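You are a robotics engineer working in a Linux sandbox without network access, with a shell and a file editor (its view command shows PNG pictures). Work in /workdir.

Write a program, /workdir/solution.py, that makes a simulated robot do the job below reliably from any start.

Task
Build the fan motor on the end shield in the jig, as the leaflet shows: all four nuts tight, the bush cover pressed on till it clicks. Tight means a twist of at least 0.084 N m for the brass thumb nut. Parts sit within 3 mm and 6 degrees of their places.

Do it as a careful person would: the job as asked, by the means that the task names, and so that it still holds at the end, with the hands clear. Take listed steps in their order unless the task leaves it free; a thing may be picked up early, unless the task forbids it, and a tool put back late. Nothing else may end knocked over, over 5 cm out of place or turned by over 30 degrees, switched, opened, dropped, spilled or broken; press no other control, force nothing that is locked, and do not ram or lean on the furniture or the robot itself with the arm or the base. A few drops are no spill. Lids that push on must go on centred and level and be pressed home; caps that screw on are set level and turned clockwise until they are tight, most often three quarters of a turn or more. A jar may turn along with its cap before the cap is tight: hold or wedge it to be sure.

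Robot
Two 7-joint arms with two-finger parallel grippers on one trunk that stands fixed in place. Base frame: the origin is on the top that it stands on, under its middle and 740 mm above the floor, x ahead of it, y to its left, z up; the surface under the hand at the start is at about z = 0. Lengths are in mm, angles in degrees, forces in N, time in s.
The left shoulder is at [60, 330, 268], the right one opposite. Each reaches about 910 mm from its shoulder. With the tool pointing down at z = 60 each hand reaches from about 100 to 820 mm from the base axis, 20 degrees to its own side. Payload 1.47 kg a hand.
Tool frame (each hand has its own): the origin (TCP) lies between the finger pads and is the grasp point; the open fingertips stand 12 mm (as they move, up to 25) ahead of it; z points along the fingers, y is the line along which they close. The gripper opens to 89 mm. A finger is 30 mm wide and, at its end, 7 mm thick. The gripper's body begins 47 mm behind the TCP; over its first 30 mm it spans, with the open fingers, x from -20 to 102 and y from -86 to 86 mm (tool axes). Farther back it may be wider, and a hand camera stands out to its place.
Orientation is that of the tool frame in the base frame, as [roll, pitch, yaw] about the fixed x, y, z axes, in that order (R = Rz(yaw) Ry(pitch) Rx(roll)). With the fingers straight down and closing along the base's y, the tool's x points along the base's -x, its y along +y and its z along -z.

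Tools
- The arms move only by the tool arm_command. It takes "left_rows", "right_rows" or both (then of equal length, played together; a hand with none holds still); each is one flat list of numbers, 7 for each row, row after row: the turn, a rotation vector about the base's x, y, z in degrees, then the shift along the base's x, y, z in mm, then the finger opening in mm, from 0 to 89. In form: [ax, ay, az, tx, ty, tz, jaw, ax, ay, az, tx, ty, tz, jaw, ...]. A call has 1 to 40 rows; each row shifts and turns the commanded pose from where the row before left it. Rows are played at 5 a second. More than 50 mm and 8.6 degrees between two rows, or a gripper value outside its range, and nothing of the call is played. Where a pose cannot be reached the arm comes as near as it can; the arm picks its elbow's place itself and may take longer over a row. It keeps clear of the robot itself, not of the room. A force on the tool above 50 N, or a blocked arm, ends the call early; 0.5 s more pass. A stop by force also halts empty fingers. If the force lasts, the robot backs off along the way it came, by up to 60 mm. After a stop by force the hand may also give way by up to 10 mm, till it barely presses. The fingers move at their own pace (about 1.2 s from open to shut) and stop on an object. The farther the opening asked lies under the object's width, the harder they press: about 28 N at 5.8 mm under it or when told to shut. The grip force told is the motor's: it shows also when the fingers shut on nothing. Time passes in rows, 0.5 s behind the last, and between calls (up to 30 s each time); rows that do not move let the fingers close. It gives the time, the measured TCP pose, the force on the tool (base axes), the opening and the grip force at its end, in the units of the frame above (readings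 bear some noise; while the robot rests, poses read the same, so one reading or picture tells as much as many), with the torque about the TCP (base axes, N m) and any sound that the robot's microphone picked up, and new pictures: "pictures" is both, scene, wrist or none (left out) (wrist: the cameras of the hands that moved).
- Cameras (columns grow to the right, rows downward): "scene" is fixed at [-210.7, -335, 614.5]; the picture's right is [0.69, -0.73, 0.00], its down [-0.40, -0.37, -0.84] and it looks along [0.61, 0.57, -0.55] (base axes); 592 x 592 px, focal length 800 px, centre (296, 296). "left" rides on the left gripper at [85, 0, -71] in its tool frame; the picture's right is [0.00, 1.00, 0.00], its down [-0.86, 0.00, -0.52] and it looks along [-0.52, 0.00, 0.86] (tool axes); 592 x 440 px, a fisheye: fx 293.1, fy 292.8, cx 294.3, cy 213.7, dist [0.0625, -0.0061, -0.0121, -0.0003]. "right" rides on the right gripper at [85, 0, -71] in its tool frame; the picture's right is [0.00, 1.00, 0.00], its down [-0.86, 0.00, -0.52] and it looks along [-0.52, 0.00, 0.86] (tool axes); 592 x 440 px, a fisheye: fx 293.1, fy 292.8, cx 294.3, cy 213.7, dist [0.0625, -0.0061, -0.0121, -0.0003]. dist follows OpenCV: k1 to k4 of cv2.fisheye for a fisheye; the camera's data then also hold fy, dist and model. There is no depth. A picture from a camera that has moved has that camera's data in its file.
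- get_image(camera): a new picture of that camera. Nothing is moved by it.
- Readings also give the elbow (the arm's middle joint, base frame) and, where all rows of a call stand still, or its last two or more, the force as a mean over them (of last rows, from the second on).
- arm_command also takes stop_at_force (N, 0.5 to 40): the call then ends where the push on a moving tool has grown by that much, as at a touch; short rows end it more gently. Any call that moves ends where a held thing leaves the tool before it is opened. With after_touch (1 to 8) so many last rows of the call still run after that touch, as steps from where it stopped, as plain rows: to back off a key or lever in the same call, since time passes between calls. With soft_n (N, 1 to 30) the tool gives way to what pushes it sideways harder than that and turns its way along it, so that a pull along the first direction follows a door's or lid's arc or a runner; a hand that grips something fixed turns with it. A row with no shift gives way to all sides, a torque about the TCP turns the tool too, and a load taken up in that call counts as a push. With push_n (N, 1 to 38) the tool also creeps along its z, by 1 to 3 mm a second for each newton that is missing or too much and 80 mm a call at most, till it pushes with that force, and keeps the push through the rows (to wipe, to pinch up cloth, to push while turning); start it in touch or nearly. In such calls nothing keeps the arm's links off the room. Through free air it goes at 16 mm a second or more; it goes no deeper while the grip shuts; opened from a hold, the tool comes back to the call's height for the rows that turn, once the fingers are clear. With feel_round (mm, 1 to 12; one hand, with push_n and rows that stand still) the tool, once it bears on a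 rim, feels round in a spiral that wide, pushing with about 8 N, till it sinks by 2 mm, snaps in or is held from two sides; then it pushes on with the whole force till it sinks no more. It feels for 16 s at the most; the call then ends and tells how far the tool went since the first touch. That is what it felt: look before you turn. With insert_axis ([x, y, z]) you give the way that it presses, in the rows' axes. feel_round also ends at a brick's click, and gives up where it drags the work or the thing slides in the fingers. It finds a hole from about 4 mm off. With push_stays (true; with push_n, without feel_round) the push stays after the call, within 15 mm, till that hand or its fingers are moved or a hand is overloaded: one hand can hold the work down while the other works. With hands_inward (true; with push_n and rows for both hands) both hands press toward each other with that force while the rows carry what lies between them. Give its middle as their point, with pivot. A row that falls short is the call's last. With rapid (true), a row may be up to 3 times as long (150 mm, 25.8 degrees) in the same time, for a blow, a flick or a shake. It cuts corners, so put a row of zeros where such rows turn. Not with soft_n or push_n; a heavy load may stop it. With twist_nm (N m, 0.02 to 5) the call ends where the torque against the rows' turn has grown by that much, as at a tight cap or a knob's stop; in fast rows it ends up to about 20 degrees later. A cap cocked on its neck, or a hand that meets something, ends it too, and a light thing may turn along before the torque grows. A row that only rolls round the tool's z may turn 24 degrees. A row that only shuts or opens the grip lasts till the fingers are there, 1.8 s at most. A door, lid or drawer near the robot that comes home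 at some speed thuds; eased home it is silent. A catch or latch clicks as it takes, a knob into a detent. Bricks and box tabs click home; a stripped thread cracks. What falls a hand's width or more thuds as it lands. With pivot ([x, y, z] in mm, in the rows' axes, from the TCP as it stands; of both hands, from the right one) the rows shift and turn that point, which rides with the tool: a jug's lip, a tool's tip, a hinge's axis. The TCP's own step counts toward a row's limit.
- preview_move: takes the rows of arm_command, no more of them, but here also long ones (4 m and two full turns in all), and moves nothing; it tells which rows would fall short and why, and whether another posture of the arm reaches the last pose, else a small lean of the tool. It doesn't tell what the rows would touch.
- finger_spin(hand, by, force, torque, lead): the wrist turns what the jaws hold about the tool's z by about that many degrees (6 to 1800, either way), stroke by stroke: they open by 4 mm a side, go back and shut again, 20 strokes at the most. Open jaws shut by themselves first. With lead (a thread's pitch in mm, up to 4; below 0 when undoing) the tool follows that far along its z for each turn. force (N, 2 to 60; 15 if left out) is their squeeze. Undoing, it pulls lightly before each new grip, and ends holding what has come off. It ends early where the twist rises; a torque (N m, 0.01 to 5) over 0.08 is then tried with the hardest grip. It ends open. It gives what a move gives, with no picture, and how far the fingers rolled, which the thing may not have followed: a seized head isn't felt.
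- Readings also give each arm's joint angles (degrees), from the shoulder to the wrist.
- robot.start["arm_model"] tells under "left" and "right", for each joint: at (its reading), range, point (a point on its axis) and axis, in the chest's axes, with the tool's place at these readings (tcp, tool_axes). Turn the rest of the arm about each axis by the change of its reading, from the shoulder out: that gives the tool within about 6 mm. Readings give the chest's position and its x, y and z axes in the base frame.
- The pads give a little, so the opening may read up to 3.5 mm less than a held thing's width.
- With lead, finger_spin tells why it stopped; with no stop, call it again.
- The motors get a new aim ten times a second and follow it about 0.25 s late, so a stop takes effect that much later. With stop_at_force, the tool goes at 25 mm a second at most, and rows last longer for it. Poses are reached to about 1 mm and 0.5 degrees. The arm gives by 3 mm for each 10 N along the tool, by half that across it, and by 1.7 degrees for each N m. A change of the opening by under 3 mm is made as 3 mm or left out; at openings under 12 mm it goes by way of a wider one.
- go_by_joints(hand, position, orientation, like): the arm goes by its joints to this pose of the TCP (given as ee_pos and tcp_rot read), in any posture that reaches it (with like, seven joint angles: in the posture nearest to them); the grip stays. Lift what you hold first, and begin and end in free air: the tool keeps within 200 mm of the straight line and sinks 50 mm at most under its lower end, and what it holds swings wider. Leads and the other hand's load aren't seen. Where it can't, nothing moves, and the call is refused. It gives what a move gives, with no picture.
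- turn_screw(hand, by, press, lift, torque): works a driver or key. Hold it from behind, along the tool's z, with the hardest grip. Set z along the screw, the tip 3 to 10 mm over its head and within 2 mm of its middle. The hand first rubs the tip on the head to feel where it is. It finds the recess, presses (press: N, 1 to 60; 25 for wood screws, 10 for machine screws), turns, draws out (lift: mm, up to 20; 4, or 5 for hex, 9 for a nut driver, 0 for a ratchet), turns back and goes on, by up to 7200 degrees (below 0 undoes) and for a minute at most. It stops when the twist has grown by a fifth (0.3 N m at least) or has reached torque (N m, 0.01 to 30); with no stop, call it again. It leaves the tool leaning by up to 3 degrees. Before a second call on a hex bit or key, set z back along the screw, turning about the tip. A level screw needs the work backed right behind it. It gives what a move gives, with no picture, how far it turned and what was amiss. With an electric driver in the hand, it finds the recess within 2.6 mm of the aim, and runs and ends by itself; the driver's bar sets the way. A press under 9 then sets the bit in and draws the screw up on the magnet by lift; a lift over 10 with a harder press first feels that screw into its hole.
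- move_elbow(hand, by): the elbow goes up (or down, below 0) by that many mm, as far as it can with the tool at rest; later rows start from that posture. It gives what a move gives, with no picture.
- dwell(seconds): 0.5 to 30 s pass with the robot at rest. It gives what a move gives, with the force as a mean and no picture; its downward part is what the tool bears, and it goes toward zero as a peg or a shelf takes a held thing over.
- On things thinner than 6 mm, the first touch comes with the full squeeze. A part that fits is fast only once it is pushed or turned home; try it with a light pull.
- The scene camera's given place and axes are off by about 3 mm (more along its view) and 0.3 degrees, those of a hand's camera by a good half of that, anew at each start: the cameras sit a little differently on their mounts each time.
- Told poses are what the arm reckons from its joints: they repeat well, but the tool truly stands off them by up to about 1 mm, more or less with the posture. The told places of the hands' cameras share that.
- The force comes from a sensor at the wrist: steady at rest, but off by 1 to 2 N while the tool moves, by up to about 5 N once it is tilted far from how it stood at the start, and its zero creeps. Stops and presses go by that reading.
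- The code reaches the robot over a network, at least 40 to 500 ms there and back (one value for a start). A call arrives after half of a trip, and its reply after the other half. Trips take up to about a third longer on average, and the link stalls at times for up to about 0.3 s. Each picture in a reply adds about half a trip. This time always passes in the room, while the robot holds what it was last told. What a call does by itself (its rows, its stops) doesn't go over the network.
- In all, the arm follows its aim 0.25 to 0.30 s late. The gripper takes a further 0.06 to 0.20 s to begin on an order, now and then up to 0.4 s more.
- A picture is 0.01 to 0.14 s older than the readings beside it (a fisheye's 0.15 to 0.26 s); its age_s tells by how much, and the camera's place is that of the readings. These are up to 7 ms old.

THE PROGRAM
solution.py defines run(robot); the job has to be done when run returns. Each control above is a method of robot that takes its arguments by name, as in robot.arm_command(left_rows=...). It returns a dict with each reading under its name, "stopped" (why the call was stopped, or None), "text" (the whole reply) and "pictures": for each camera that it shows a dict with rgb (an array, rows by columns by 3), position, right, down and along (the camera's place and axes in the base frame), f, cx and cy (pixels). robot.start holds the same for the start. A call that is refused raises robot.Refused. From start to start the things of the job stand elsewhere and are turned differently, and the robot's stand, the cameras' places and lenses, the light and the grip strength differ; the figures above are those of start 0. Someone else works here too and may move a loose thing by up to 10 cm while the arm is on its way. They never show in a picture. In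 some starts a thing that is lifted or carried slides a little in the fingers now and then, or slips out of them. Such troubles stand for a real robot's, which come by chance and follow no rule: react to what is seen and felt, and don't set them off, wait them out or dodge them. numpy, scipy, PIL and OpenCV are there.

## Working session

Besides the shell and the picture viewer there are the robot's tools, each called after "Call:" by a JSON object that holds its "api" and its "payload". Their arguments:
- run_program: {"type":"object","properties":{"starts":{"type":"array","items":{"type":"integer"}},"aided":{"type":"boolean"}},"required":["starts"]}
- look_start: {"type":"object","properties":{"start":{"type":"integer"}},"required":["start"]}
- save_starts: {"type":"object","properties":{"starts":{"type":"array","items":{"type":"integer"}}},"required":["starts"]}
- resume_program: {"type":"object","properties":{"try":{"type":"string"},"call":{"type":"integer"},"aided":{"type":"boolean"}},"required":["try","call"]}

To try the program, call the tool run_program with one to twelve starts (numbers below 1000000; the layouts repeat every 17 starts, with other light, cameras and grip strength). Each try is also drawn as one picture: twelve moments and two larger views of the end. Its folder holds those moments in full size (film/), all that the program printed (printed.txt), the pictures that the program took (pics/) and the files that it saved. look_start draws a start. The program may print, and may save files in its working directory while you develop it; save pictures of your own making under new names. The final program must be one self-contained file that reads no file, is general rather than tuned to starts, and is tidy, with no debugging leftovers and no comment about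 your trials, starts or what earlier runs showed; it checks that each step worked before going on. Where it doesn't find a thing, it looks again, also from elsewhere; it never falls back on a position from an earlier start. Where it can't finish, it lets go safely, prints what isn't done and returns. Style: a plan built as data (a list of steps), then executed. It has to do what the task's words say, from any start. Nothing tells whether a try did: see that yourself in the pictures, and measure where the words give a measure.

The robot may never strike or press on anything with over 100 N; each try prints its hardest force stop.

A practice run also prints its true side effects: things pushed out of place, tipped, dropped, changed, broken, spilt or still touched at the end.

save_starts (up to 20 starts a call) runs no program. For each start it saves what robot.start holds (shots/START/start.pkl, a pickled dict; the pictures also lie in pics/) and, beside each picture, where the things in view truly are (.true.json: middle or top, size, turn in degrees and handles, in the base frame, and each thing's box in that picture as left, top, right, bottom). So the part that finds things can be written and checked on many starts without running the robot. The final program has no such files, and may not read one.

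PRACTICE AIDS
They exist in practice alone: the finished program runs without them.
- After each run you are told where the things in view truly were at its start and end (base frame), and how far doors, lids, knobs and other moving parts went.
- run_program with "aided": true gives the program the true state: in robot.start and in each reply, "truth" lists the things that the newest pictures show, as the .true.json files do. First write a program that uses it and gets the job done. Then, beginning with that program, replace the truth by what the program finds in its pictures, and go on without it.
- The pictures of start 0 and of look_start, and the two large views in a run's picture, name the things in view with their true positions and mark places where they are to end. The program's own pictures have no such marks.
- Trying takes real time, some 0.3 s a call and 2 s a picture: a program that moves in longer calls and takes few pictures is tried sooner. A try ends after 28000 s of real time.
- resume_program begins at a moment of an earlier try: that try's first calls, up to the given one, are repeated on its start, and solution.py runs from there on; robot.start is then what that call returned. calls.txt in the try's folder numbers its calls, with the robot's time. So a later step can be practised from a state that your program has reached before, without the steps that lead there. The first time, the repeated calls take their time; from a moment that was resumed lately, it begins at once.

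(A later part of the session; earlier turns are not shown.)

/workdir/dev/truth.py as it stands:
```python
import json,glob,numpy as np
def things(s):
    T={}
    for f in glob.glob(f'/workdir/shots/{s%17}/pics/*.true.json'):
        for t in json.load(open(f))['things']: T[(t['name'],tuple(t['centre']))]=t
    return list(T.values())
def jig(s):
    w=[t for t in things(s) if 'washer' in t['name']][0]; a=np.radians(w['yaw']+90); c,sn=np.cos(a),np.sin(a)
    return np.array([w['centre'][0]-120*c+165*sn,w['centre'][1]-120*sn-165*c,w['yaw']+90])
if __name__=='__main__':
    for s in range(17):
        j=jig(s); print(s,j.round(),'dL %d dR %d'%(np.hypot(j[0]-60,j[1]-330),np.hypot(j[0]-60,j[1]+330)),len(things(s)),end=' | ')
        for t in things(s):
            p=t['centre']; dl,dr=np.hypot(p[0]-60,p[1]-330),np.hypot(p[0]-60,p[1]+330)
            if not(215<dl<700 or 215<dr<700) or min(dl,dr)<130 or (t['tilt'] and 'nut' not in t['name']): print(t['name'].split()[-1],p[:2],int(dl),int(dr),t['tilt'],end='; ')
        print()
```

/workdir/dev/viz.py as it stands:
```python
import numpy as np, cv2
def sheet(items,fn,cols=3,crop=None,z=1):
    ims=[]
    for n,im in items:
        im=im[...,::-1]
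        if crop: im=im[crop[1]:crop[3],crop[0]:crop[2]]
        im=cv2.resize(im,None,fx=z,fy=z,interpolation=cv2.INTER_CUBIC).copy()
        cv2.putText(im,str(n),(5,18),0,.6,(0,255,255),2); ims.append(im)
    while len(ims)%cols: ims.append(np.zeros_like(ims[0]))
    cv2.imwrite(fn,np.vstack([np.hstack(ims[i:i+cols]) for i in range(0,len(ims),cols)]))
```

```bash
cd /workdir; cat src/f_job.py; cat dev/wrap.py dev/build.sh dev/lg.sh
```

```text
# ---------------------------------------------------------------- the job

GIVE = 0.25                 # how far the arm gives along the tool, in mm for each newton


class Job:
    def __init__(self, robot):
        self.arms = self.left, self.right = Arm(robot, "left"), Arm(robot, "right")
        self.bench = None
        self.last_seen = None

    # ------------------------------------------------------------ looking round

    def survey(self, parts):
        """Finds the jig, the leaflet and the parts from high above."""
        for arm in (self.right, self.left):
            arm.rise(max(5, 345 - arm.pose[2, 3]), 40)
            arm.go_by_joints(arm.pose_at(-15 * arm.side, 270, 340))
        shots = {arm: [] for arm in self.arms}
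        for azimuths in ((60, 15), (75, 40, 0)):
            for arm, azimuth in product(self.arms, azimuths):
                arm.follow(arm.swing(arm.stance(arm.pose), (-azimuth * arm.side, 330, 300, 0, 15)))
                shots[arm].append(arm.shoot())
            for arm in self.arms:
                arm.calibrate(shots[arm])
            views = [View(*shot, arm.mount) for arm in self.arms for shot in shots[arm]]
            jig = find_jig(views)
            leaflet = None if jig is None else find_leaflet(views, jig)
            if leaflet is not None:
                break
        else:
            raise Trouble("the jig and the leaflet are not in sight")
        self.bench = Bench(jig, leaflet, parts)
        for arm in self.arms:
            outlooks = [arm.pose_at(azimuth * arm.side, 330, 300, 0, 15) for azimuth in range(35, -36, -10)]
            self.go(arm, next(pose for pose in outlooks if self.bench.admits(pose, 88, 40)))
            views.append(arm.look())
            homes = [arm.pose_at(azimuth * arm.side, 260, 340) for azimuth in range(60, -46, -15)]
            arm.home = next(pose for pose in homes if self.bench.admits(pose, 88, 40))
            self.park(arm)
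        self.bench.notice(views)

    def find(self, part):
        """The loose things of that kind. Where none is known, looks round until one is seen."""
        outlooks = [(arm, arm.pose_at(azimuth, 330, 280, twist, 10)) for twist in (0, 70, -70)
                    for arm in self.arms for azimuth in range(-90 + twist // 5, 91, 36)]
        if self.last_seen is not None:
            outlooks.sort(key=lambda outlook: apart(outlook[1], self.last_seen))
        for arm, pose in outlooks:
            if any(thing.part is part for thing in self.bench.loose):
                break
            if self.bench.admits(pose, 88, 30) and self.can_go(arm, pose):
                self.travel(arm, pose, 88)
                self.bench.notice([arm.look()])
        things = [thing for thing in self.bench.loose if thing.part is part]
        if not things:
            raise Trouble(f"the {part.name} is not to be seen")
        return things

    # ------------------------------------------------------------ getting about

    def go(self, arm, goal):
        arm.follow(self.bench.route(arm, goal))

    def park(self, arm):
        if stride(arm.pose, arm.home) > 10:
            self.go(arm, arm.home)
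        if arm.tangled:
            arm.go_by_joints(arm.home)

    def make_way(self, arm):
        """Gets the other arm out of the way, and this one's elbow upright."""
        for other in self.arms:
            if other is not arm or arm.tangled and not arm.hold:
                self.park(other)

    def can_go(self, arm, *goals):
        self.make_way(arm)
        stances = [arm.stance(pose) for pose in (arm.pose, *goals)]
        return all(arm.previews(arm.swing(*stances[:count])) for count in range(2, len(stances) + 1))

    def travel(self, arm, goal, opening=None):
        self.make_way(arm)
        if opening and abs(opening - arm.jaw) > 1:
            arm.grip(opening)
        self.go(arm, goal)

    # ------------------------------------------------------------ taking and setting down

    def choose(self, things, step):
        for thing, move in islice(self.bench.moves(self.arms, things, step), 60):
            if self.can_go(move.arm, move.grasp, raised(move.grasp, 60), raised(move.release, 60), move.release):
                return thing, move
        raise Trouble(f"the {step.part.name} is out of reach")

    def fetch(self, step):
        """Gets a part upright into a hand that reaches its seat, shifting it or standing it up first if need be."""
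        for _ in range(8):
            thing, move = self.choose(self.find(step.part), step)
            self.last_seen = thing.pose
            self.travel(move.arm, above(move.grasp, move.hold), move.hold.width + OPENING)
            thing, move = self.choose([self.bench.inspect(move.arm.look(), thing)], step)
            if not self.take(thing, move):
                continue
            if move.hold.useful and thing.upright:
                return move
            self.set_down(move.arm, move.release)
        raise Trouble(f"the {step.part.name} does not come to stand")

    def take(self, thing, move):
        """Picks a thing up. A lying nut that shows its open end to the camera is left for a grasp from behind."""
        arm, hold = move.arm, move.hold
        clear = above(move.grasp, hold)
        self.travel(arm, clear, hold.width + OPENING)
        try:
            if not arm.follow([move.grasp], 4, touch=5):
                raise Trouble(f"the fingers met something at the {thing.part.name}")
            arm.settle(move.grasp)
            if thing.part is NUT and hold.useful and not thing.upright and not thing.ends_known:
                nut = replace(hold.load.moved(move.grasp), ends_known=True)
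                if shows_open_end(arm.look(), nut):
                    self.bench.loose[self.bench.loose.index(thing)] = nut.flipped()
                    return False
            arm.grip(hold.width - 1.3 if thing.part is FELT else 0)
            if not -4.5 < arm.width - hold.width < 2.5:
                arm.grip(hold.width + OPENING)
                raise Trouble(f"the fingers did not close on the {thing.part.name}")
            self.bench.loose.remove(thing)
            along, _, deep = (inv(arm.pose) @ move.grasp)[:3, 3]
            arm.hold = replace(hold, load=hold.load.moved(frame((along, 0, deep))))
            return True
        finally:
            arm.follow([clear], 8)

    def check_load(self, arm):
        """Looks at how the held thing lies in the fingers, and returns the picture."""
        view = arm.look()
        seen, share = view.fit(arm.load, (1.5, 0.5, 0.7, 0, 1, 0), [view.hand], arm.pose)
        if share > 0.3:
            arm.hold = replace(arm.hold, load=seen.moved(inv(arm.pose)))
        return view

    def set_down(self, arm, release):
        planned = arm.hold
        self.travel(arm, raised(release, 30))
        self.check_load(arm)
        azimuth, _, _, twist, lean = arm.stance(release)
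        release = arm.hold.bringing((*planned.load.moved(release).pose[:2, 3], 0), azimuth + twist, lean)
        if arm.follow([raised(release, 5)], 5, touch=4):
            arm.follow([raised(release, -3)], 0.7, touch=2)
        self.bench.loose.append(arm.let_go(OPENING).settled())
        self.last_seen = release
        arm.rise(45, 8)

    # ------------------------------------------------------------ fitting

    def fit(self, step):
        move = self.fetch(step)
        self.insert(move.arm, move.release, step)
        step.finish(self, move.arm, step)
        self.bench.build(step)
        self.withdraw(move.arm)

    def withdraw(self, arm):
        """Rises until the fingers and what they hold are over the motor's top."""
        lowest = min(arm.pose[2, 3] - 25, arm.load.bounds[0][2] if arm.hold else np.inf)
        arm.rise(max(self.bench.motor.bounds[1][2] + 20 - lowest, 5), 8)

    def height(self, arm, step):
        """How far the held part's foot is over its seat."""
        return arm.load.pose[2, 3] + GIVE * max(arm.borne, 0) - apply(self.bench.motor.pose, step.seat)[2]

    def insert(self, arm, release, step):
        """Lowers the held part into its seat. One that goes over the shaft first meets the shaft where that leans."""
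        bench = self.bench
        self.travel(arm, bench.lookout(release, arm.hold))
        view = self.check_load(arm)
        blockers = [view.hand, arm.load]
        bench.motor, share = view.fit(bench.motor, (1.5, 1.5, 0.7, 0, 0, 0.5), blockers)
        if share < 0.3:
            raise Trouble("the motor is not clearly seen")
        jig = bench.motor.pose
        facing = bearing(release[:3, 1]) + 90
        facing -= wrap(facing - bearing(jig[:3, 0]), 90)
        seated = arm.hold.bringing(apply(jig, step.seat), facing, arm.hold.upright_lean)
        entry = raised(seated, step.mouth - step.seat[2])
        bottom = raised(seated, step.drop or -3)
        way = [bottom]
        if step.on_shaft:
            tip, _ = view.fit(Body(SHAFT_TIP, jig), (2, 2, 0, 0, 0, 0), blockers)
            aside = frame((tip.pose - jig)[:3, 3])
            way, entry = [aside @ raised(entry, -4), raised(entry, -11), bottom], aside @ entry
        arm.follow([raised(entry, arm.pose[2, 3] - entry[2, 3])])
        if not arm.follow([raised(entry, 4)], 5, touch=4):
            raise Trouble(f"the {step.part.name} met something over its seat")
        arm.settle(raised(entry, 4))
        for reach in (2.5, 3.5, 4, None):
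            if arm.follow(way, 1.5, touch=4) or self.height(arm, step) < step.rest + 1.2 or not reach:
                break
            arm.rest(3, push_n=8, feel_round=reach)
            if self.height(arm, step) < step.rest + 1.2:
                break
            way = [pose for pose in way[:-1] if pose[2, 3] < arm.pose[2, 3] - 3][-1:]
            way = [*way, bottom] if way else [raised(arm.pose, bottom[2, 3] - arm.pose[2, 3])]
        if self.height(arm, step) > max(step.rest, step.drop) + 2.5:
            raise Trouble(f"the {step.part.name} does not go down into its seat")

    def release(self, arm, step):
        arm.let_go(step.slack)

    def press_home(self, arm, step):
        arm.rest(8, push_n=15)
        height = self.height(arm, step)
        arm.rise(GIVE * arm.borne, 2)
        if height > 2:
            raise Trouble(f"the {step.part.name} does not go home")
        arm.let_go(step.slack)

    def pat_down(self, arm, step):
        """Lets a soft ring go, and feels with the fingertips that it lies flat in its seat."""
        arm.let_go(step.slack)
        arm.rise(14, 8)
        arm.grip(19)
        top = apply(self.bench.motor.pose, step.seat)[2] + step.part.height + reach_of_tips(19)
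        arm.follow([raised(arm.pose, top - 2 - arm.pose[2, 3])], 1, touch=4)
        if arm.pose[2, 3] > top + 2.5:
            raise Trouble(f"the {step.part.name} does not lie flat")

    def screw_tight(self, arm, step):
        arm.hold = None
        for _ in range(6):
            reply = arm.read(arm.robot.finger_spin(hand=arm.name, by=1800, lead=0.7, torque=0.12))
            arm.jaw = arm.width
            if "torque asked for" in (reply["stopped"] or ""):
                return
        raise Trouble("the nut does not get tight")

    def snap_on(self, arm, step):
        for force in (10, 18, 25, 32, 38):
            if "snap" in str(arm.rest(6, push_n=force).get("heard")):
                arm.rise(GIVE * arm.borne, 2)
                arm.let_go(step.slack)
                return
        raise Trouble("the cover does not click")

    # ------------------------------------------------------------ when something goes wrong

    def recover(self):
        """Sets down what a hand still holds, and gets the hands clear."""
        for arm in self.arms:
            if stride(arm.pose, arm.home) < 10:
                continue
            if apart(arm.pose, self.bench.motor.pose) < 70:
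                self.withdraw(arm)
            if arm.hold:
                arm.hold = replace(arm.hold, useful=False, lean=arm.stance(arm.pose)[4])
                for release in self.bench.settings(arm, arm.hold, arm.load, 10):
                    if self.can_go(arm, raised(release, 60), release):
                        self.set_down(arm, release)
                        break


@dataclass(frozen=True)
class Step:
    part: Part
    seat: tuple             # where its foot ends, in the jig's axes
    mouth: float            # the height of its foot when it first meets the motor
    finish: object          # what is done once it is lowered
    on_shaft: bool = False
    rest: float = 0         # how far over its seat it comes to rest by itself
    drop: float = 0         # how far over its seat it is let go, where the fingers have no room
    slack: float = 6        # how far the fingers open


SHAFT_TIP = (Round(3.8, 113, 125.5),)

PLAN = [
    Step(CAPACITOR, (46, 0, 24), 34.5, Job.release),
    Step(BUSH, (0, 0, 25), 29, Job.press_home),
    Step(FELT, (0, 0, 29), 38, Job.pat_down),
    Step(STATOR, (0, 0, 32), 87, Job.release),
    Step(ROTOR, (0, 0, 26.5), 73, Job.release, slack=10),
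    Step(SPACER, (0, 0, 65), 126.5, Job.release, on_shaft=True, drop=2),
    Step(WASHER, (0, 0, 77), 126.5, Job.release, on_shaft=True),
    Step(FRONT_SHIELD, (0, 0, 64), 109.5, Job.release, on_shaft=True),
    *(Step(NUT, (*STUDS[stud], 84), 95, Job.screw_tight, rest=4.5) for stud in (0, 2, 1, 3)),
    Step(BUSH, (0, 0, 85), 126.5, Job.press_home, on_shaft=True),
    Step(FELT, (0, 0, 89), 98, Job.pat_down),
    Step(COVER, (0, 0, 84), 110, Job.snap_on, on_shaft=True, rest=4),
    Step(COLLAR, (0, 0, 101), 126.5, Job.release, on_shaft=True),
]


def run(robot):
    job = Job(robot)
    job.survey([step.part for step in PLAN])
    for number, step in enumerate(PLAN):
        for _ in range(5):
            try:
                job.fit(step)
                break
            except (Trouble, robot.Refused) as trouble:
                print(f"Step {number + 1}: {trouble}.")
                job.recover()
        else:
            print("Not done:", ", ".join(step.part.name for step in PLAN[number:]))
            break
    for arm in job.arms:
        job.park(arm)


# ======== development wrapper ========
import pickle as _pk, hashlib as _hl, time as _tm, traceback as _tb
np.set_printoptions(precision=1, suppress=True, linewidth=250)
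_LOG = open('log.txt', 'w'); _META = open('meta.pkl', 'wb'); _T0 = _tm.time()
_N = {'bronze bush':BUSH,'wound stator':STATOR,'cage rotor':ROTOR,'blue spacer':SPACER,'front end shield':FRONT_SHIELD,'white shaft collar':COLLAR,'box capacitor':CAPACITOR,'brass thumb nut':NUT,'black bush cover':COVER,'felt oil ring':FELT,'red fibre washer':WASHER}
class _S: n = 0; truth = None; job = None; clock = 0; tag = ''; step = -1
def log(*a): print(*a, file=_LOG, flush=True)
def _save(**k): _pk.dump(k, _META); _META.flush()
def _d(t): return f'{t.part.name}@{t.middle} ax{t.pose[:3,2].round(2).tolist()} yaw{bearing(t.pose[:3,0]):.0f}'
def _true(t):
    c = [x for x in _S.truth or [] if _N.get(x['name']) is t.part]
    return min(c, key=lambda x: norm(x['centre'] - t.middle)) if c else None
def _ts(t):
    x = _true(t); return '' if not x else f"TRUE {x['centre']} yaw {x['yaw']} tilt {x['tilt']} z {x['foot_top_z']}"
class _Proxy:
    def __init__(s, r): s.r = r; s.start = r.start; s.Refused = r.Refused
    def __getattr__(s, name):
        def call(**kw):
            try: o = getattr(s.r, name)(**kw)
            except s.Refused as e: log('  REFUSED', name, e); raise
            finally: _S.n += 1
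            h = kw.get('hand') or ('left' if 'left_rows' in kw else 'right'); rows = kw.get(h + '_rows', [])
            ex = [l[:230] for l in o['text'].split('\n') if not l.startswith(('left_', 'right_', 'chest', 'clock', 'left joints', 'right joints', 'truth'))]
            ex = ['TOUCH' if 'as was asked' in l else l for l in ex]
            if name == 'preview_move':
                if 'every row' not in o['text']: log('  .', _S.n, 'preview', h[0], ex)
                return o
            if o.get('pictures'): _S.truth = o.get('truth')
            _S.clock = o['clock']; opt = {k: v for k, v in kw.items() if 'rows' not in k and k not in ('hand', 'like', 'orientation', 'position')}
            log('  .', _S.n, f"{o['clock']:.0f}s", h[0], name if name != 'arm_command' else f'{len(rows)//7}r j{rows[-1]:.0f}', *(f'{k[:7]}={v}' for k, v in opt.items()), np.array(o[h+'_ee_pos']), 'F', np.array(o[h+'_contact_force']), 'w', o[h+'_width'], o[h+'_finger_force'], 'q3 %.0f' % o[h+'_joint angles'][2], *ex)
            return o
        return call
def _trace(cls, name, before=None, after=None):
    f = getattr(cls, name)
    def g(*a, **k):
        old = _S.tag
        if cls is Job and name != 'check_load': _S.tag = name
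        try:
            if before: before(*a, **k)
            r = f(*a, **k)
            if after: after(r, *a, **k)
            return r
        finally: _S.tag = old
    setattr(cls, name, g)
def _state(job):
    b = job.bench
    return b and dict(jig=b.motor.pose, leaflet=b.room[-1].pose, room_jig=b.room[len(ROBOT)].pose, loose=[(t.part.name, t.pose, t.ends_known) for t in b.loose], step=len(PLAN) - len(b.unfitted), mounts=[a.mount for a in job.arms], homes=[a.home for a in job.arms], jaws=[a.jaw for a in job.arms])
def _shot(r, arm):
    _save(kind='shot', n=_S.n, tag=_S.tag, md5=_hl.md5(r[0]['rgb'].tobytes()).hexdigest(), cam={k: v for k, v in r[0].items() if k != 'rgb'}, tool=r[1], w=r[2], mount=arm.mount, hand=arm.name, truth=_S.truth, state=_state(_S.job), load=arm.hold and (arm.hold.load.part.name, arm.hold.load.pose, arm.hold.width))
_trace(Arm, 'shoot', after=_shot)
def _init(r, job, robot): _S.job = job
_trace(Job, '__init__', after=_init)
def _fit(job, step):
    st = _state(job); log(f"STEP {st['step']} {step.part.name} call {_S.n} t {_S.clock:.0f} real {_tm.time()-_T0:.0f}"); _save(kind='step', n=_S.n, state=st)
_trace(Job, 'fit', before=_fit)
_trace(Job, 'survey', after=lambda r, job, *a: log('SURVEY jig', job.bench.motor.pose[:3, 3], round(bearing(job.bench.motor.pose[:3, 0]), 1), 'missing', [p.name for p in job.bench.missing()]))
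_trace(Job, 'find'); _trace(Job, 'fetch'); _trace(Job, 'set_down')
_trace(Job, 'take', before=lambda job, t, m: log(' TAKE', m.arm.name[0], 'use' if m.hold.useful else 'SHIFT', _d(t), m.arm.stance(m.grasp).round(), '>', m.arm.stance(m.release).round()))
_trace(Bench, 'inspect', after=lambda r, b, v, t: log(' INSPECT', _d(t), '->', _d(r), _ts(r)))
def _cl(job, arm): _S.before = arm.hold.load
_trace(Job, 'check_load', before=_cl, after=lambda r, job, arm, *a: arm.hold and log(' LOAD shift', arm.hold.load.middle - _S.before.middle, 'lean %.1f' % arm.hold.upright_lean, _d(arm.load), _ts(arm.load)))
_trace(Job, 'insert', after=lambda r, job, arm, rel, step: log(' INSERTED height %.1f' % job.height(arm, step), 'off', apply(inv(job.bench.motor.pose), arm.load.pose[:3, 3]) - step.seat))
def _vf(r, view, body, *a, **k):
    if _S.tag in ('insert', 'set_down') or _S.tag == 'fetch' and a[0][0] == 1: log('   fit', getattr(getattr(body, 'part', None), 'name', len(body.shape)), 'share %.2f' % r[1], r[0].middle - body.middle, 'turn %.1f' % turn_between(r[0].pose, body.pose))
_trace(View, 'fit', after=_vf)
def _after(r, job, step):
    if AIDED_CHECK and _S.truth is not None:
        arm = max(job.arms, key=lambda a: stride(a.pose, a.home)); _S.tag = 'after'; arm.look()
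        log(' AFTER', step.part.name, apply(job.bench.motor.pose, step.seat), _ts(Thing(step.part.shape, job.bench.motor.pose @ frame(step.seat), step.part)))
_trace(Job, 'fit', after=_after)
def _rec(job): log(' RECOVER', _tb.format_exc().strip().split('\n')[-1])
_trace(Job, 'recover', before=_rec)
_soe = shows_open_end
def shows_open_end(view, nut):
    r = _soe(view, nut); x = _true(nut)
    t = None if not x else bool(heading(x['yaw']) @ nut.pose[:3, 2] > 0)
    log(' OPEN_END', r, 'true', t); _save(kind='nut', n=_S.n, pose=nut.pose, said=r, true=t)
    return t if NUT_TRUTH and t is not None else r
_run = run
def run(robot):
    try: _run(_Proxy(robot))
    except BaseException:
        log(_tb.format_exc()); print(_tb.format_exc()[-300:])
    log(f'END t {_S.clock:.0f} real {_tm.time()-_T0:.0f}')
#!/bin/bash
# build.sh [final | flags...]
cd /workdir; python3 - "$@" <<'PY'
import sys,glob
s='\n\n\n'.join(open(f).read().strip('\n') for f in sorted(glob.glob('src/*.py')))+'\n'
if sys.argv[1:]!=['final']:
    s+='\nAIDED_CHECK=NUT_TRUTH=False\n'+open('dev/wrap.py').read()
    for a in sys.argv[1:]: s+=(open(a).read() if a.endswith('.py') else a)+'\n'
compile(s,'solution.py','exec'); open('solution.py','w').write(s); print(len(s.split('\n')),'lines')
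PY
#!/bin/bash
# lg.sh run start from to [brief]
f=$(ls -d /workdir/runs/$1_start$2)/log.txt
awk -v a=$3 -v b=$4 '/^STEP/{s=$2} s>=a&&s<=b' $f | grep -v "preview" | { [ -n "$5" ] && grep -E -v "^  \. " || grep -E -v "^  \. .*q3 -?[0-9]+$|^   fit .* \[ *-?0\. +-?0\. +-?0\.\] turn 0.0" ; } | sed 's/the [a-z]* tool went since the first touch//; s/stopped in row [0-9]* ([a-z]* hand)//; s/; the commanded pose is now the measured one//; s/it sank and bears again, or is held from two sides/SANK/; s/ax\[-\?0.0, -\?0.0, 1.0\]/up/g; s/<run_path>.Trouble: //' | cut -c1-${W:-185}
```

```bash
cd /workdir; cat dev/T.py; cat dev/dry.py; ls dev runs runs/014* | head -120
```

```text
import sys,pickle,glob,os,time; sys.path.insert(0,'/workdir/dev')
for f in sorted(glob.glob('/workdir/src/*.py')): exec(compile(open(f).read(),f,'exec'))
from viz import sheet
import truth as TR
np.set_printoptions(precision=2,suppress=True,linewidth=200)
NAMES={'bronze bush':BUSH,'wound stator':STATOR,'cage rotor':ROTOR,'blue spacer':SPACER,'front end shield':FRONT_SHIELD,'white shaft collar':COLLAR,'box capacitor':CAPACITOR,'brass thumb nut':NUT,'black bush cover':COVER,'felt oil ring':FELT,'red fibre washer':WASHER}
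def true_pose(t):
    p=NAMES[t['name']]; h=t['size'][2]
    if t['tilt']>45: return frame(t['centre'],(0,0,t['yaw']+((90 if t['centre'][:2]==[404,268] else -90) if p is ROTOR else 0)))@frame(turn=(0,-90,0))@frame((0,0,-h/2))
    return frame((*t['centre'][:2],t['foot_top_z'][0]),(0,0,t['yaw']+(90 if p is CAPACITOR else 0)))
def sets():
    for d in sorted(glob.glob('/workdir/runs/01[03]_start*')): yield int(d.split('start')[1]),pickle.load(open(d+'/P.pkl','rb'))
def mk(c,mount=None): return View(c,c['tool'],c['w'],CAMERA if mount is None else mount)
def overlay(v,bodies,size=300,pad=10,col=((0,255,255),(255,0,255)),blockers=()):
    uv=[v.project(p[v.shows(p,blockers)]) for p in (b.outline(v.eye)[0] for b in bodies)]; a=np.vstack(uv)
    if not len(a): return np.zeros((size,size,3),np.uint8)
    lo,hi=a.min(0)-pad,a.max(0)+pad; c=(lo+hi)/2; h=max(hi-lo)/2; k=size/(2*h); A=np.array([[k,0,-k*(c[0]-h)],[0,k,-k*(c[1]-h)]])
    im=cv2.warpAffine(v.rgb,A,(size,size),flags=cv2.INTER_CUBIC); im=(255*(np.clip(im,0,255)/255.)**.7).astype(np.uint8)
    for i,u in enumerate(uv):
        for p in u: cv2.circle(im,tuple(np.round((A@[*p,1])*16).astype(int)),10,col[i%len(col)],-1,cv2.LINE_AA,4)
    return im
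def leaflet_true(s):
    for _,P in sets():
        if _%17!=s%17: continue
        for n,c in P.items():
            if n[0] in 'lrc':
                for t in c['truth']:
                    if 'leaflet' in t['name']: return frame((*t['centre'][:2],0),(0,0,t['yaw']+90))@frame((-96.5,0,0))
def known_true(s,P):
    J=P['J']; K=[Body(ROBOT,np.eye(4)),Body(JIG+REAR_SHIELD+RACK+WALLS+BEYOND_BENCH,J)]
    K+=[Body(p.shape,J@frame((120,y,20))) for p,y in ((WASHER,165),(FELT,220),(FELT,275))]
    L=leaflet_true(s)
    return K+([Body(LEAFLET,L)] if L is not None else [Body(LEAFLET,J@frame((190,0,0)))])

def calibrated():
    if os.path.exists('/workdir/dev/cal.pkl'): C=pickle.load(open('/workdir/dev/cal.pkl','rb'))
    else:
        C={}
        for s,P in sets():
            for h in ('left','right'):
                vs=[mk(c) for n,c in P.items() if n[0]==h[0]]
                sh=np.median([-(inv(v.tool)@v.fit(Body(pad_shape(v.width),v.tool),(1.5,1.5,1.5,0,0,0),axes=v.tool)[0].pose)[:3,3] for v in vs],0)
                M=frame(sh)@CAMERA
                cs=[mk(c,M) for n,c in P.items() if n[0]=='c' and c['hand']==h and c['of']['name']=='jig']
                z=np.mean([v.fit(Body(JIG+REAR_SHIELD,P['J']),(2,2,2,0,0,1),[v.hand])[0].pose[2,3] for v in cs]) if cs else -.5
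                C[s,h]=(M,z)
        pickle.dump(C,open('/workdir/dev/cal.pkl','wb'))
    for s,P in sets():
        V={}
        for n,c in P.items():
            if n[0] in 'lrc':
                M,z=C[s,c['hand']]; V[n]=View(c,raised(c['tool'],-z),c['w'],M); V[n].truth=[t for t in c['truth'] if t['name'] in NAMES]; V[n].of=c.get('of')
        yield s,P,V
W=[CAPACITOR,BUSH,BUSH,STATOR,ROTOR,SPACER,FRONT_SHIELD,NUT,NUT,NUT,NUT,COVER,COLLAR]
LEAF={0:(225,-8,-3),1:(223,52,-2),2:(220,-20,0),3:(223,-4,-1),4:(177,-36,-6),5:(217,-32,4),6:(205,94,0),7:(216,59,-4),8:(235,12,0),9:(202,-4,-2),10:(226,-8,3),11:(225,-28,2),12:(235,-88,1),13:(210,-76,-2),14:(207,8,1),15:(222,56,4),16:(219,20,-2)}
def leaflet_true(s):
    j=TR.jig(s); l=LEAF[s%17]; return frame((*j[:2],0),(0,0,j[2]))@frame((*l[:2],0),(0,0,l[2]))
def tthings(ts): return [Thing(NAMES[t['name']].shape,true_pose(t),NAMES[t['name']]) for t in ts if t['name'] in NAMES]

import hashlib
PARTS={p.name:p for p in NAMES.values()}
def meta(d):
    out=[]
    with open(d+'/meta.pkl','rb') as f:
        while True:
            try: out.append(pickle.load(f))
            except EOFError: return out
def shots(d):
    ims={}
    for f in glob.glob(d+'/pics/*.png'):
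        im=np.ascontiguousarray(cv2.imread(f)[...,::-1]); ims[hashlib.md5(im.tobytes()).hexdigest()]=im
    out=[]
    for m in meta(d):
        if m['kind']=='shot' and m['md5'] in ims:
            m['cam']['rgb']=ims[m['md5']]; m['view']=View(m['cam'],m['tool'],m['w'],m['mount']); out.append(m)
    return out
def bench_of(st):
    b=Bench(st['room_jig'],st['leaflet'],[s.part for s in PLAN]); b.motor=Body(b.motor.shape,st['jig'])
    for s in PLAN[:st['step']]: b.build(s)
    b.loose=[Thing(PARTS[n].shape,p,PARTS[n],k) for n,p,k in st['loose']]; return b
import sys; exec(open('/workdir/dev/T.py').read())
class Fake:
    Refused=Exception
    def __init__(s):
        s.P={'left':hand_pose((321,260,340),-15),'right':hand_pose((321,-260,340),15)}; s.w={'left':88,'right':88}; s.n=0; s.start=s.reply()
    def reply(s):
        o={'stopped':None,'text':''}
        for h,T in s.P.items():
            o[h+'_ee_pos']=T[:3,3]; o[h+'_tcp_rot']=Rotation.from_matrix(T[:3,:3]).as_euler('xyz',degrees=True); o[h+'_width']=s.w[h]; o[h+'_joint angles']=[0]*7; o[h+'_contact_force']=[0,0,0]
        return o
    def arm_command(s,left_rows=None,right_rows=None,**k):
        h='left' if left_rows else 'right'; R=np.reshape(left_rows or right_rows,(-1,7)); assert len(R)<=40
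        for r in R:
            assert norm(r[:3])<8.6 and norm(r[3:6])<50
            T=s.P[h].copy(); T[:3,:3]=frame(turn=r[:3])[:3,:3]@T[:3,:3]; T[:3,3]+=r[3:6]; s.P[h]=T; s.n+=1
        s.w[h]=max(R[-1,6],s.held); return s.reply()
    held=0
    def preview_move(s,**k): return {'text':'ok'}
def dry(L):
    r=Fake(); job=Job(r); j=TR.jig(L); J=frame((*j[:2],0),(0,0,j[2]))
    b=job.bench=Bench(J,leaflet_true(L),[s.part for s in PLAN])
    b.loose+=[t for t in tthings(TR.things(L)) if not t.on_post]
    b.loose=[t.settled() if not t.on_post else t for t in b.loose]
    if b.missing(): print('missing',[p.name for p in b.missing()])
    for a in job.arms:
        a.home=next(p for p in [a.pose_at(az*a.side,260,340) for az in range(60,-46,-15)] if b.admits(p,88,40)); job.park(a)
    out=[f'L{L} homes %d %d'%tuple(a.stance(a.home)[0] for a in job.arms)]
    Arm.look=lambda s:None; b.inspect=lambda v,t:t; job.check_load=lambda a:None
    global shows_open_end
    shows_open_end=lambda v,n: FLIP
    take=job.take
    def tk(t,m):
        r.held=m.hold.width; ok=take(t,m); g=m.arm.stance(m.grasp); e=m.arm.stance(m.release)
        if ok and (V or not(m.hold.useful and (t.upright or t.part is NUT))): out.append(f"{t.part.name[:5]} {m.arm.name[0]} {'use' if m.hold.useful else 'SHIFT'} {g.round().astype(int).tolist()}>{e.round().astype(int).tolist()}")
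        return ok
    job.take=tk
    route=b.route
    def rt(a,g):
        try: p=route(a,g)
        except Trouble: out.append(f'route {a.stance(a.pose).round()} {a.stance(g).round()} hold {bool(a.hold)} w {a.width:.0f} {a.jaw:.0f} {a.pose[:3,3].round()} {g[:3,3].round()}'); raise
        if V>1: out.append('   route z%d n%d'%(max(x[2,3] for x in p),len(p)))
        return p
    b.route=rt
    t0=time.process_time()
    for st in PLAN:
        try:
            if not any(t.part is st.part for t in b.loose): raise Trouble('none')
            m=job.fetch(st); a=m.arm
            job.travel(a,b.lookout(m.release,a.hold)); a.follow([raised(m.release,a.pose[2,3]-m.release[2,3]),m.release]); a.let_go(st.slack); b.build(st); job.withdraw(a)
        except Trouble as e:
            out.append(f'!! {st.part.name}: {e}'); b.build(st)
            for a in job.arms: a.hold=None; r.P[a.name]=a.home; a.read(r.reply())
    print(('\n   ' if V else ' | ').join(out),'| cpu %.0f rows %d'%(time.process_time()-t0,r.n),flush=True)
V=int(os.environ.get('V',0)); FLIP=bool(int(os.environ.get('FLIP',0)))
for L in map(int,sys.argv[1:]): dry(L)
dev:
T.py
a.png
b.png
base.py
build.sh
c.png
cal.pkl
calL0.pkl
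dry.py
e1.py
e10.py
e11.py
e2.py
e3.py
e4.py
e5.py
e6.py
e7.py
e8.py
e9.py
kin.py
leaf0.png
leaf1.png
leaf2.png
lg.sh
lib0.py
lib1.py
lib2.py
m1.py
m2.py
m3.py
m4.py
o1.txt
o2.txt
plan.py
sc0.png
sc1.png
sc2.png
show.sh
t1.py
t10.py
t2.py
t3.py
t4.py
t5.py
t6.py
t7.py
t8.py
t9.py
t_col.py
truth.py
v1.py
vis0.py
viz.py
wrap.py
x0.py

runs:
002_start0
003_start0
004_start3
005_start0
006_start0
007_start0
008_start0
009_start0
010_start17
010_start18
010_start19
010_start20
010_start21
010_start22
011_start0
012_start0
013_start23
013_start24
013_start25
013_start26
013_start27
013_start28
013_start29
013_start30
013_start31
013_start32
013_start33
013_start38
014_start0
014_start15
014_start2
014_start6

runs/014_start0:
calls.txt
film
film.png
log.txt
meta.pkl
pics
printed.txt
solution.py

runs/014_start15:
calls.txt
film
film.png
log.txt
meta.pkl
pics
printed.txt
solution.py

runs/014_start2:
calls.txt
film
film.png
log.txt
meta.pkl
pics
printed.txt
```

View /workdir/start0/pics/000_scene.png

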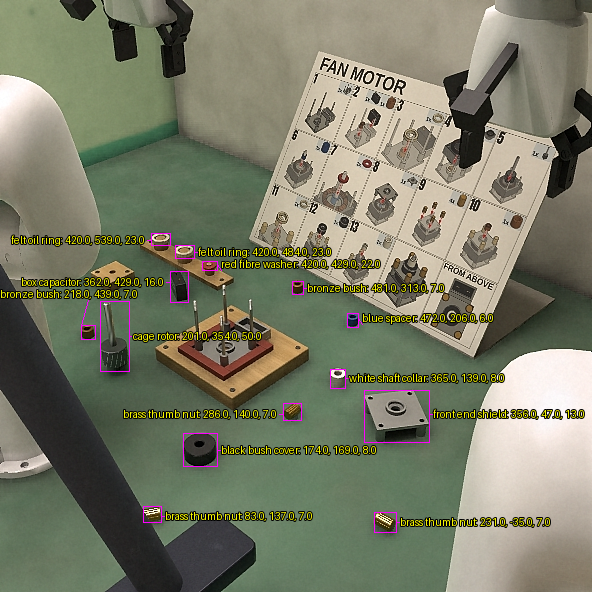

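```bash
cd /workdir; dev/lg.sh 014 6 8 9 | head -120
```

```text
STEP 8 nut call 396 t 686 real 755
   fit nut share 0.78 [0. 0. 0.] turn 0.1
 INSPECT nut@[ 287.  -163.2    6.3] ax[0.09, -1.0, 0.0] yaw-85 -> nut@[ 288.1 -158.8    6.3] ax[0.09, -1.0, -0.0] yaw95 TRUE [287.0, -161.0, 7.0] yaw 94.0 tilt 90 z [0.0, 13.0]
 TAKE r use nut@[ 288.1 -158.8    6.3] ax[0.09, -1.0, -0.0] yaw95 [  35.  280.   27. -120.    0.] > [ 20. 440.  28.  92.  68.]
 OPEN_END False true False
   fit nut share 0.44 [-0.  -0.3 -0.4] turn 0.1
 LOAD shift [-0.5 -0.1 -0. ] lean 89.9 nut@[ 467. -162.   40.] ax[-0.14, 0.35, 0.93] yaw112 TRUE [467.0, -162.0, 42.0] yaw -87.0 tilt 23 z [31.0, 53.0]
  . 421 735s r 12r j0 stop_at=2 [ 471.7 -176.3   26.2] F [0.2 0.3 0.5] w 12.3 27.6 q3 22 TOUCH
   fit nut share 0.43 [-0. -0.  0.] turn 0.1
 INSPECT nut@[ 467.3 -165.4    8.5] up yaw112 -> nut@[ 465.2 -164.9    6.3] ax[-0.96, -0.28, -0.0] yaw17 TRUE [467.0, -165.0, 9.0] yaw -86.0 tilt 0 z [0.0, 17.0]
 TAKE r use nut@[ 465.2 -164.9    6.3] ax[-0.96, -0.28, -0.0] yaw17 [ 22. 448.  27.  -5.   0.] > [ 21. 474.  28.  61.  68.]
 OPEN_END False true False
   fit nut share 0.52 [-0.7 -0.6 -1.4] turn 0.1
 LOAD shift [-1.6 -0.6 -0.2] lean 89.9 nut@[ 505.  -147.4   38.2] ax[0.05, 0.37, 0.93] yaw82 TRUE [505.0, -148.0, 42.0] yaw -13.0 tilt 68 z [32.0, 53.0]
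 INSPECT nut@[ 504.9 -149.2    8.5] up yaw82 -> nut@[ 503.2 -148.6    6.3] ax[0.11, 0.99, -0.0] yaw-97 TRUE [505.0, -149.0, 6.0] yaw -8.0 tilt 90 z [-2.0, 14.0]
 TAKE r use nut@[ 503.2 -148.6    6.3] ax[0.11, 0.99, -0.0] yaw-97 [  21.  474.   27. -118.    0.] > [ 20. 440.  28.  92.  68.]
 OPEN_END False true True
   fit nut share 0.80 [0. 0. 0.] turn 0.1
 INSPECT nut@[148.7 187.6   6.3] ax[-0.81, 0.59, 0.0] yaw144 -> nut@[148.7 191.6   6.3] ax[-0.82, 0.57, 0.0] yaw146 TRUE [150.0, 189.0, 7.0] yaw 145.0 tilt 90 z [0.0, 13.0]
 TAKE r use nut@[148.7 191.6   6.3] ax[-0.82, 0.57, 0.0] yaw146 [  79.  525.   27. -114.   -0.] > [ 15. 434.  28. -61.  68.]
 OPEN_END False true False
  . 497 858s r 30r j0 [157.4 185.7 105.8] F [0.2 0.6 0.2] w 12.3 28.0 q3 56 right hand out of reach, approached as far as the arm can: row 2 (row 2: the arm would meet the other arm; sh
  . 498 859s r 28r j0 [157.4 185.5 105.4] F [0.2 0.6 0.2] w 12.3 28.1 q3 56 right hand out of reach, approached as far as the arm can: row 1 (row 1: the arm would meet the other arm; sh
  . 499 860s r 28r j0 [157.4 185.5 105.4] F [0.1 0.6 0.3] w 12.3 27.5 q3 56 right hand out of reach, approached as far as the arm can: row 1 (row 1: the arm would meet the other arm; sh
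  . 500 862s r 27r j0 [157.4 185.5 105.5] F [0.3 0.5 0.2] w 12.3 28.5 q3 56 right hand out of reach, approached as far as the arm can: row 1 (row 1: the arm would meet the other arm; sh
  . 501 862s r 27r j0 [157.4 185.5 105.4] F [0.2 0.5 0.3] w 12.3 27.9 q3 56 right hand out of reach, approached as far as the arm can: row 1 (row 1: the arm would meet the other arm; sh
  . 502 864s r 27r j0 [157.4 185.5 105.4] F [0.2 0.5 0.2] w 12.3 28.0 q3 56 right hand out of reach, approached as far as the arm can: row 1 (row 1: the arm would meet the other arm; sh
  . 503 865s r 27r j0 [157.4 185.5 105.4] F [0.1 0.6 0.3] w 12.3 27.7 q3 56 right hand out of reach, approached as far as the arm can: row 1 (row 1: the arm would meet the other arm; sh
  . 504 866s r 27r j0 [157.4 185.5 105.4] F [0.2 0.7 0.3] w 12.3 27.6 q3 56 right hand out of reach, approached as far as the arm can: row 1 (row 1: the arm would meet the other arm; sh
 RECOVER the right arm does not get there
   fit nut share 0.49 [-0.   0.2 -0.1] turn 0.1
 LOAD shift [ 0.1 -0.2  0.1] lean 89.9 nut@[174.6 183.4  37.1] ax[0.84, 0.54, 0.0] yaw100 TRUE [176.0, 184.0, 37.0] yaw 123.0 tilt 90 z [29.0, 45.0]
  . 511 876s r 12r j0 stop_at=2 [184.1 189.   26.8] F [0.  0.3 0.7] w 12.3 27.9 q3 57 TOUCH
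STEP 8 nut call 513 t 879 real 918
   fit nut share 0.74 [0. 0. 0.] turn 0.1
 INSPECT nut@[ 245.  -139.9    6.3] ax[0.66, 0.75, 0.0] yaw49 -> nut@[ 243.2 -139.9    6.3] ax[0.63, 0.77, 0.0] yaw51 TRUE [245.0, -139.0, 7.0] yaw -129.0 tilt 90 z [0.0, 13.0]
 TAKE r use nut@[ 243.2 -139.9    6.3] ax[0.63, 0.77, 0.0] yaw51 [ 46. 275.  27.   5.   0.] > [ 15. 434.  28. -61.  68.]
 OPEN_END False true False
   fit nut share 0.52 [ 0.3  0.4 -0.2] turn 0.2
 LOAD shift [-0.2 -0.5  0. ] lean 89.8 nut@[ 489.5 -226.    40.6] ax[0.26, -0.27, 0.93] yaw-46 TRUE [490.0, -227.0, 43.0] yaw 132.0 tilt 21 z [33.0, 53.0]
  . 538 931s r 12r j0 stop_at=2 [ 478.3 -216.4   25.7] F [1.  1.8 1. ] w 12.8 28.0 q3 29 TOUCH
   fit nut share 0.44 [-0.  0.  0.] turn 0.1
 INSPECT nut@[ 486.4 -224.     8.5] up yaw-46 -> nut@[ 484.9 -222.5    6.3] ax[0.96, 0.29, 0.0] yaw17 TRUE [487.0, -224.0, 9.0] yaw 133.0 tilt 0 z [0.0, 17.0]
 TAKE r use nut@[ 484.9 -222.5    6.3] ax[0.96, 0.29, 0.0] yaw17 [ 14. 449.  27.   3.   0.] > [ 13. 474.  28.  61.  68.]
 OPEN_END False true False
   fit nut share 0.58 [-1.1 -0.5 -1.4] turn 0.1
 LOAD shift [-1.6 -0.9 -0.2] lean 89.9 nut@[ 526.  -211.4   38.8] ax[0.1, 0.36, 0.93] yaw74 TRUE [527.0, -212.0, 43.0] yaw 174.0 tilt 68 z [32.0, 54.0]
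   fit nut share 0.36 [-0.6 -0.3  0. ] turn 0.0
 INSPECT nut@[ 526.4 -213.6    8.5] up yaw74 -> nut@[ 523.5 -211.4    8.5] up yaw74 TRUE [522.0, -211.0, 7.0] yaw 163.0 tilt 90 z [-2.0, 15.0]
 TAKE r use nut@[ 523.5 -211.4    8.5] up yaw74 [ 14. 478.  32.  30.  -0.] > [ 72. 388. 115.  17.   0.]
   fit nut share 0.38 [-0.1  1.2 -0.4] turn 0.1
 LOAD shift [ 1.2 -0.1  0.4] lean 0.1 nut@[176.9  24.9 152.9] up yaw-0 TRUE [177.0, 24.0, 151.0] yaw -180.0 tilt 90 z [142.0, 160.0]
   fit 39 share 0.54 [-1.1 -0.8 -0.6] turn 0.2
 INSERTED height -2.6 off [-0.1  0.1 -2.7]
  . 591 1053s r finger_spin by=1800 lead=0.7 torque=0.12 [175.6  38.2 109.4] F [0.1 0.9 0.4] w 0.0 23.0 q3 57 fingers rolled: 210.0 strokes: 2 stopped: the grip shut on nothing
  . 592 1056s r finger_spin by=1800 lead=0.7 torque=0.12 [175.6  38.2 109.4] F [0.2 0.9 0.4] w 0.0 22.3 q3 57 fingers rolled: 0.0 strokes: 0 stopped: the jaws are shut, and hold nothing
  . 593 1058s r finger_spin by=1800 lead=0.7 torque=0.12 [175.6  38.2 109.4] F [0.1 1.  0.3] w 0.0 22.8 q3 57 fingers rolled: 0.0 strokes: 0 stopped: the jaws are shut, and hold nothing
  . 594 1060s r finger_spin by=1800 lead=0.7 torque=0.12 [175.6  38.2 109.4] F [0.2 0.9 0.5] w 0.0 22.4 q3 57 fingers rolled: 0.0 strokes: 0 stopped: the jaws are shut, and hold nothing
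  . 595 1062s r finger_spin by=1800 lead=0.7 torque=0.12 [175.6  38.2 109.4] F [0.2 0.9 0.4] w 0.0 22.6 q3 57 fingers rolled: 0.0 strokes: 0 stopped: the jaws are shut, and hold nothing
  . 596 1065s r finger_spin by=1800 lead=0.7 torque=0.12 [175.6  38.2 109.4] F [0.  1.  0.3] w 0.0 22.6 q3 57 fingers rolled: 0.0 strokes: 0 stopped: the jaws are shut, and hold nothing
 RECOVER the nut does not get tight
STEP 8 nut call 597 t 1067 real 1068
 INSPECT nut@[174.6 183.2   6.3] ax[0.84, 0.54, 0.0] yaw100 -> nut@[174.5 184.1   6.3] ax[0.86, 0.5, -0.0] yaw-150 TRUE [176.0, 184.0, 6.0] yaw 123.0 tilt 90 z [-2.0, 14.0]
 TAKE r use nut@[174.5 184.1   6.3] ax[0.86, 0.5, -0.0] yaw-150 [ 77. 534.  27. -46.  -0.] > [ 15. 434.  28. -61.  68.]
 OPEN_END False true False
   fit nut share 0.56 [ 0.1  0.4 -0.3] turn 0.1
 LOAD shift [-0.3 -0.4 -0.1] lean 89.9 nut@[ 488.8 -225.1   39.5] ax[0.26, -0.27, 0.93] yaw-46 TRUE [489.0, -226.0, 42.0] yaw 117.0 tilt 22 z [31.0, 53.0]
  . 634 1130s r 11r j0 stop_at=2 [ 478.5 -215.6   26.3] F [0.7 1.9 1.1] w 12.3 28.2 q3 125 TOUCH
 INSPECT nut@[ 486.6 -223.4    8.5] up yaw-46 -> nut@[ 484.3 -223.5    6.3] ax[0.94, 0.34, 0.0] yaw20 TRUE [486.0, -224.0, 9.0] yaw 118.0 tilt 0 z [0.0, 17.0]
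 TAKE r use nut@[ 484.3 -223.5    6.3] ax[0.94, 0.34, 0.0] yaw20 [ 14. 448.  27.   6.   0.] > [ 13. 474.  28.  61.  68.]
 OPEN_END False true False
   fit nut share 0.46 [-0.6 -0.5 -1. ] turn 0.0
 LOAD shift [-1.2 -0.5 -0.2] lean 90.0 nut@[ 526.3 -210.8   39.1] ax[0.1, 0.36, 0.93] yaw74 TRUE [526.0, -212.0, 43.0] yaw 168.0 tilt 68 z [33.0, 53.0]
 INSPECT nut@[ 526.1 -214.     8.5] up yaw74 -> nut@[ 527.  -213.8    8.5] up yaw74 TRUE [525.0, -213.0, 7.0] yaw 163.0 tilt 90 z [-2.0, 15.0]
 TAKE r use nut@[ 527.  -213.8    8.5] up yaw74 [ 14. 481.  32.  30.  -0.] > [ 73. 387. 114.  17.   0.]
 RECOVER the fingers did not close on the nut
STEP 8 nut call 684 t 1223 real 1190
 INSPECT nut@[ 527.  -213.8    8.5] up yaw74 -> nut@[ 526.  -212.5    8.5] up yaw74 TRUE [527.0, -213.0, 7.0] yaw 134.0 tilt 90 z [-2.0, 16.0]
 TAKE r use nut@[ 526.  -212.5    8.5] up yaw74 [ 14. 481.  32.  30.  -0.] > [ 73. 387. 114.  17.   0.]
 RECOVER the fingers did not close on the nut
STEP 8 nut call 704 t 1255 real 1210
 INSPECT nut@[ 526.  -212.5    8.5] up yaw74 -> nut@[ 527.1 -212.6    8.5] up yaw74 TRUE [528.0, -213.0, 7.0] yaw 134.0 tilt 90 z [-3.0, 16.0]
 TAKE r use nut@[ 527.1 -212.6    8.5] up yaw74 [ 14. 482.  32.  30.   0.] > [ 73. 387. 114.  17.   0.]
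  . 722 1283s r 1r j0 [ 529.1 -211.8   37. ] F [-0.9  1.2  1.3] w 0.0 23.0 q3 45 : the held thing left the tool
 RECOVER the fingers did not close on the nut
END t 1291 real 1233
```

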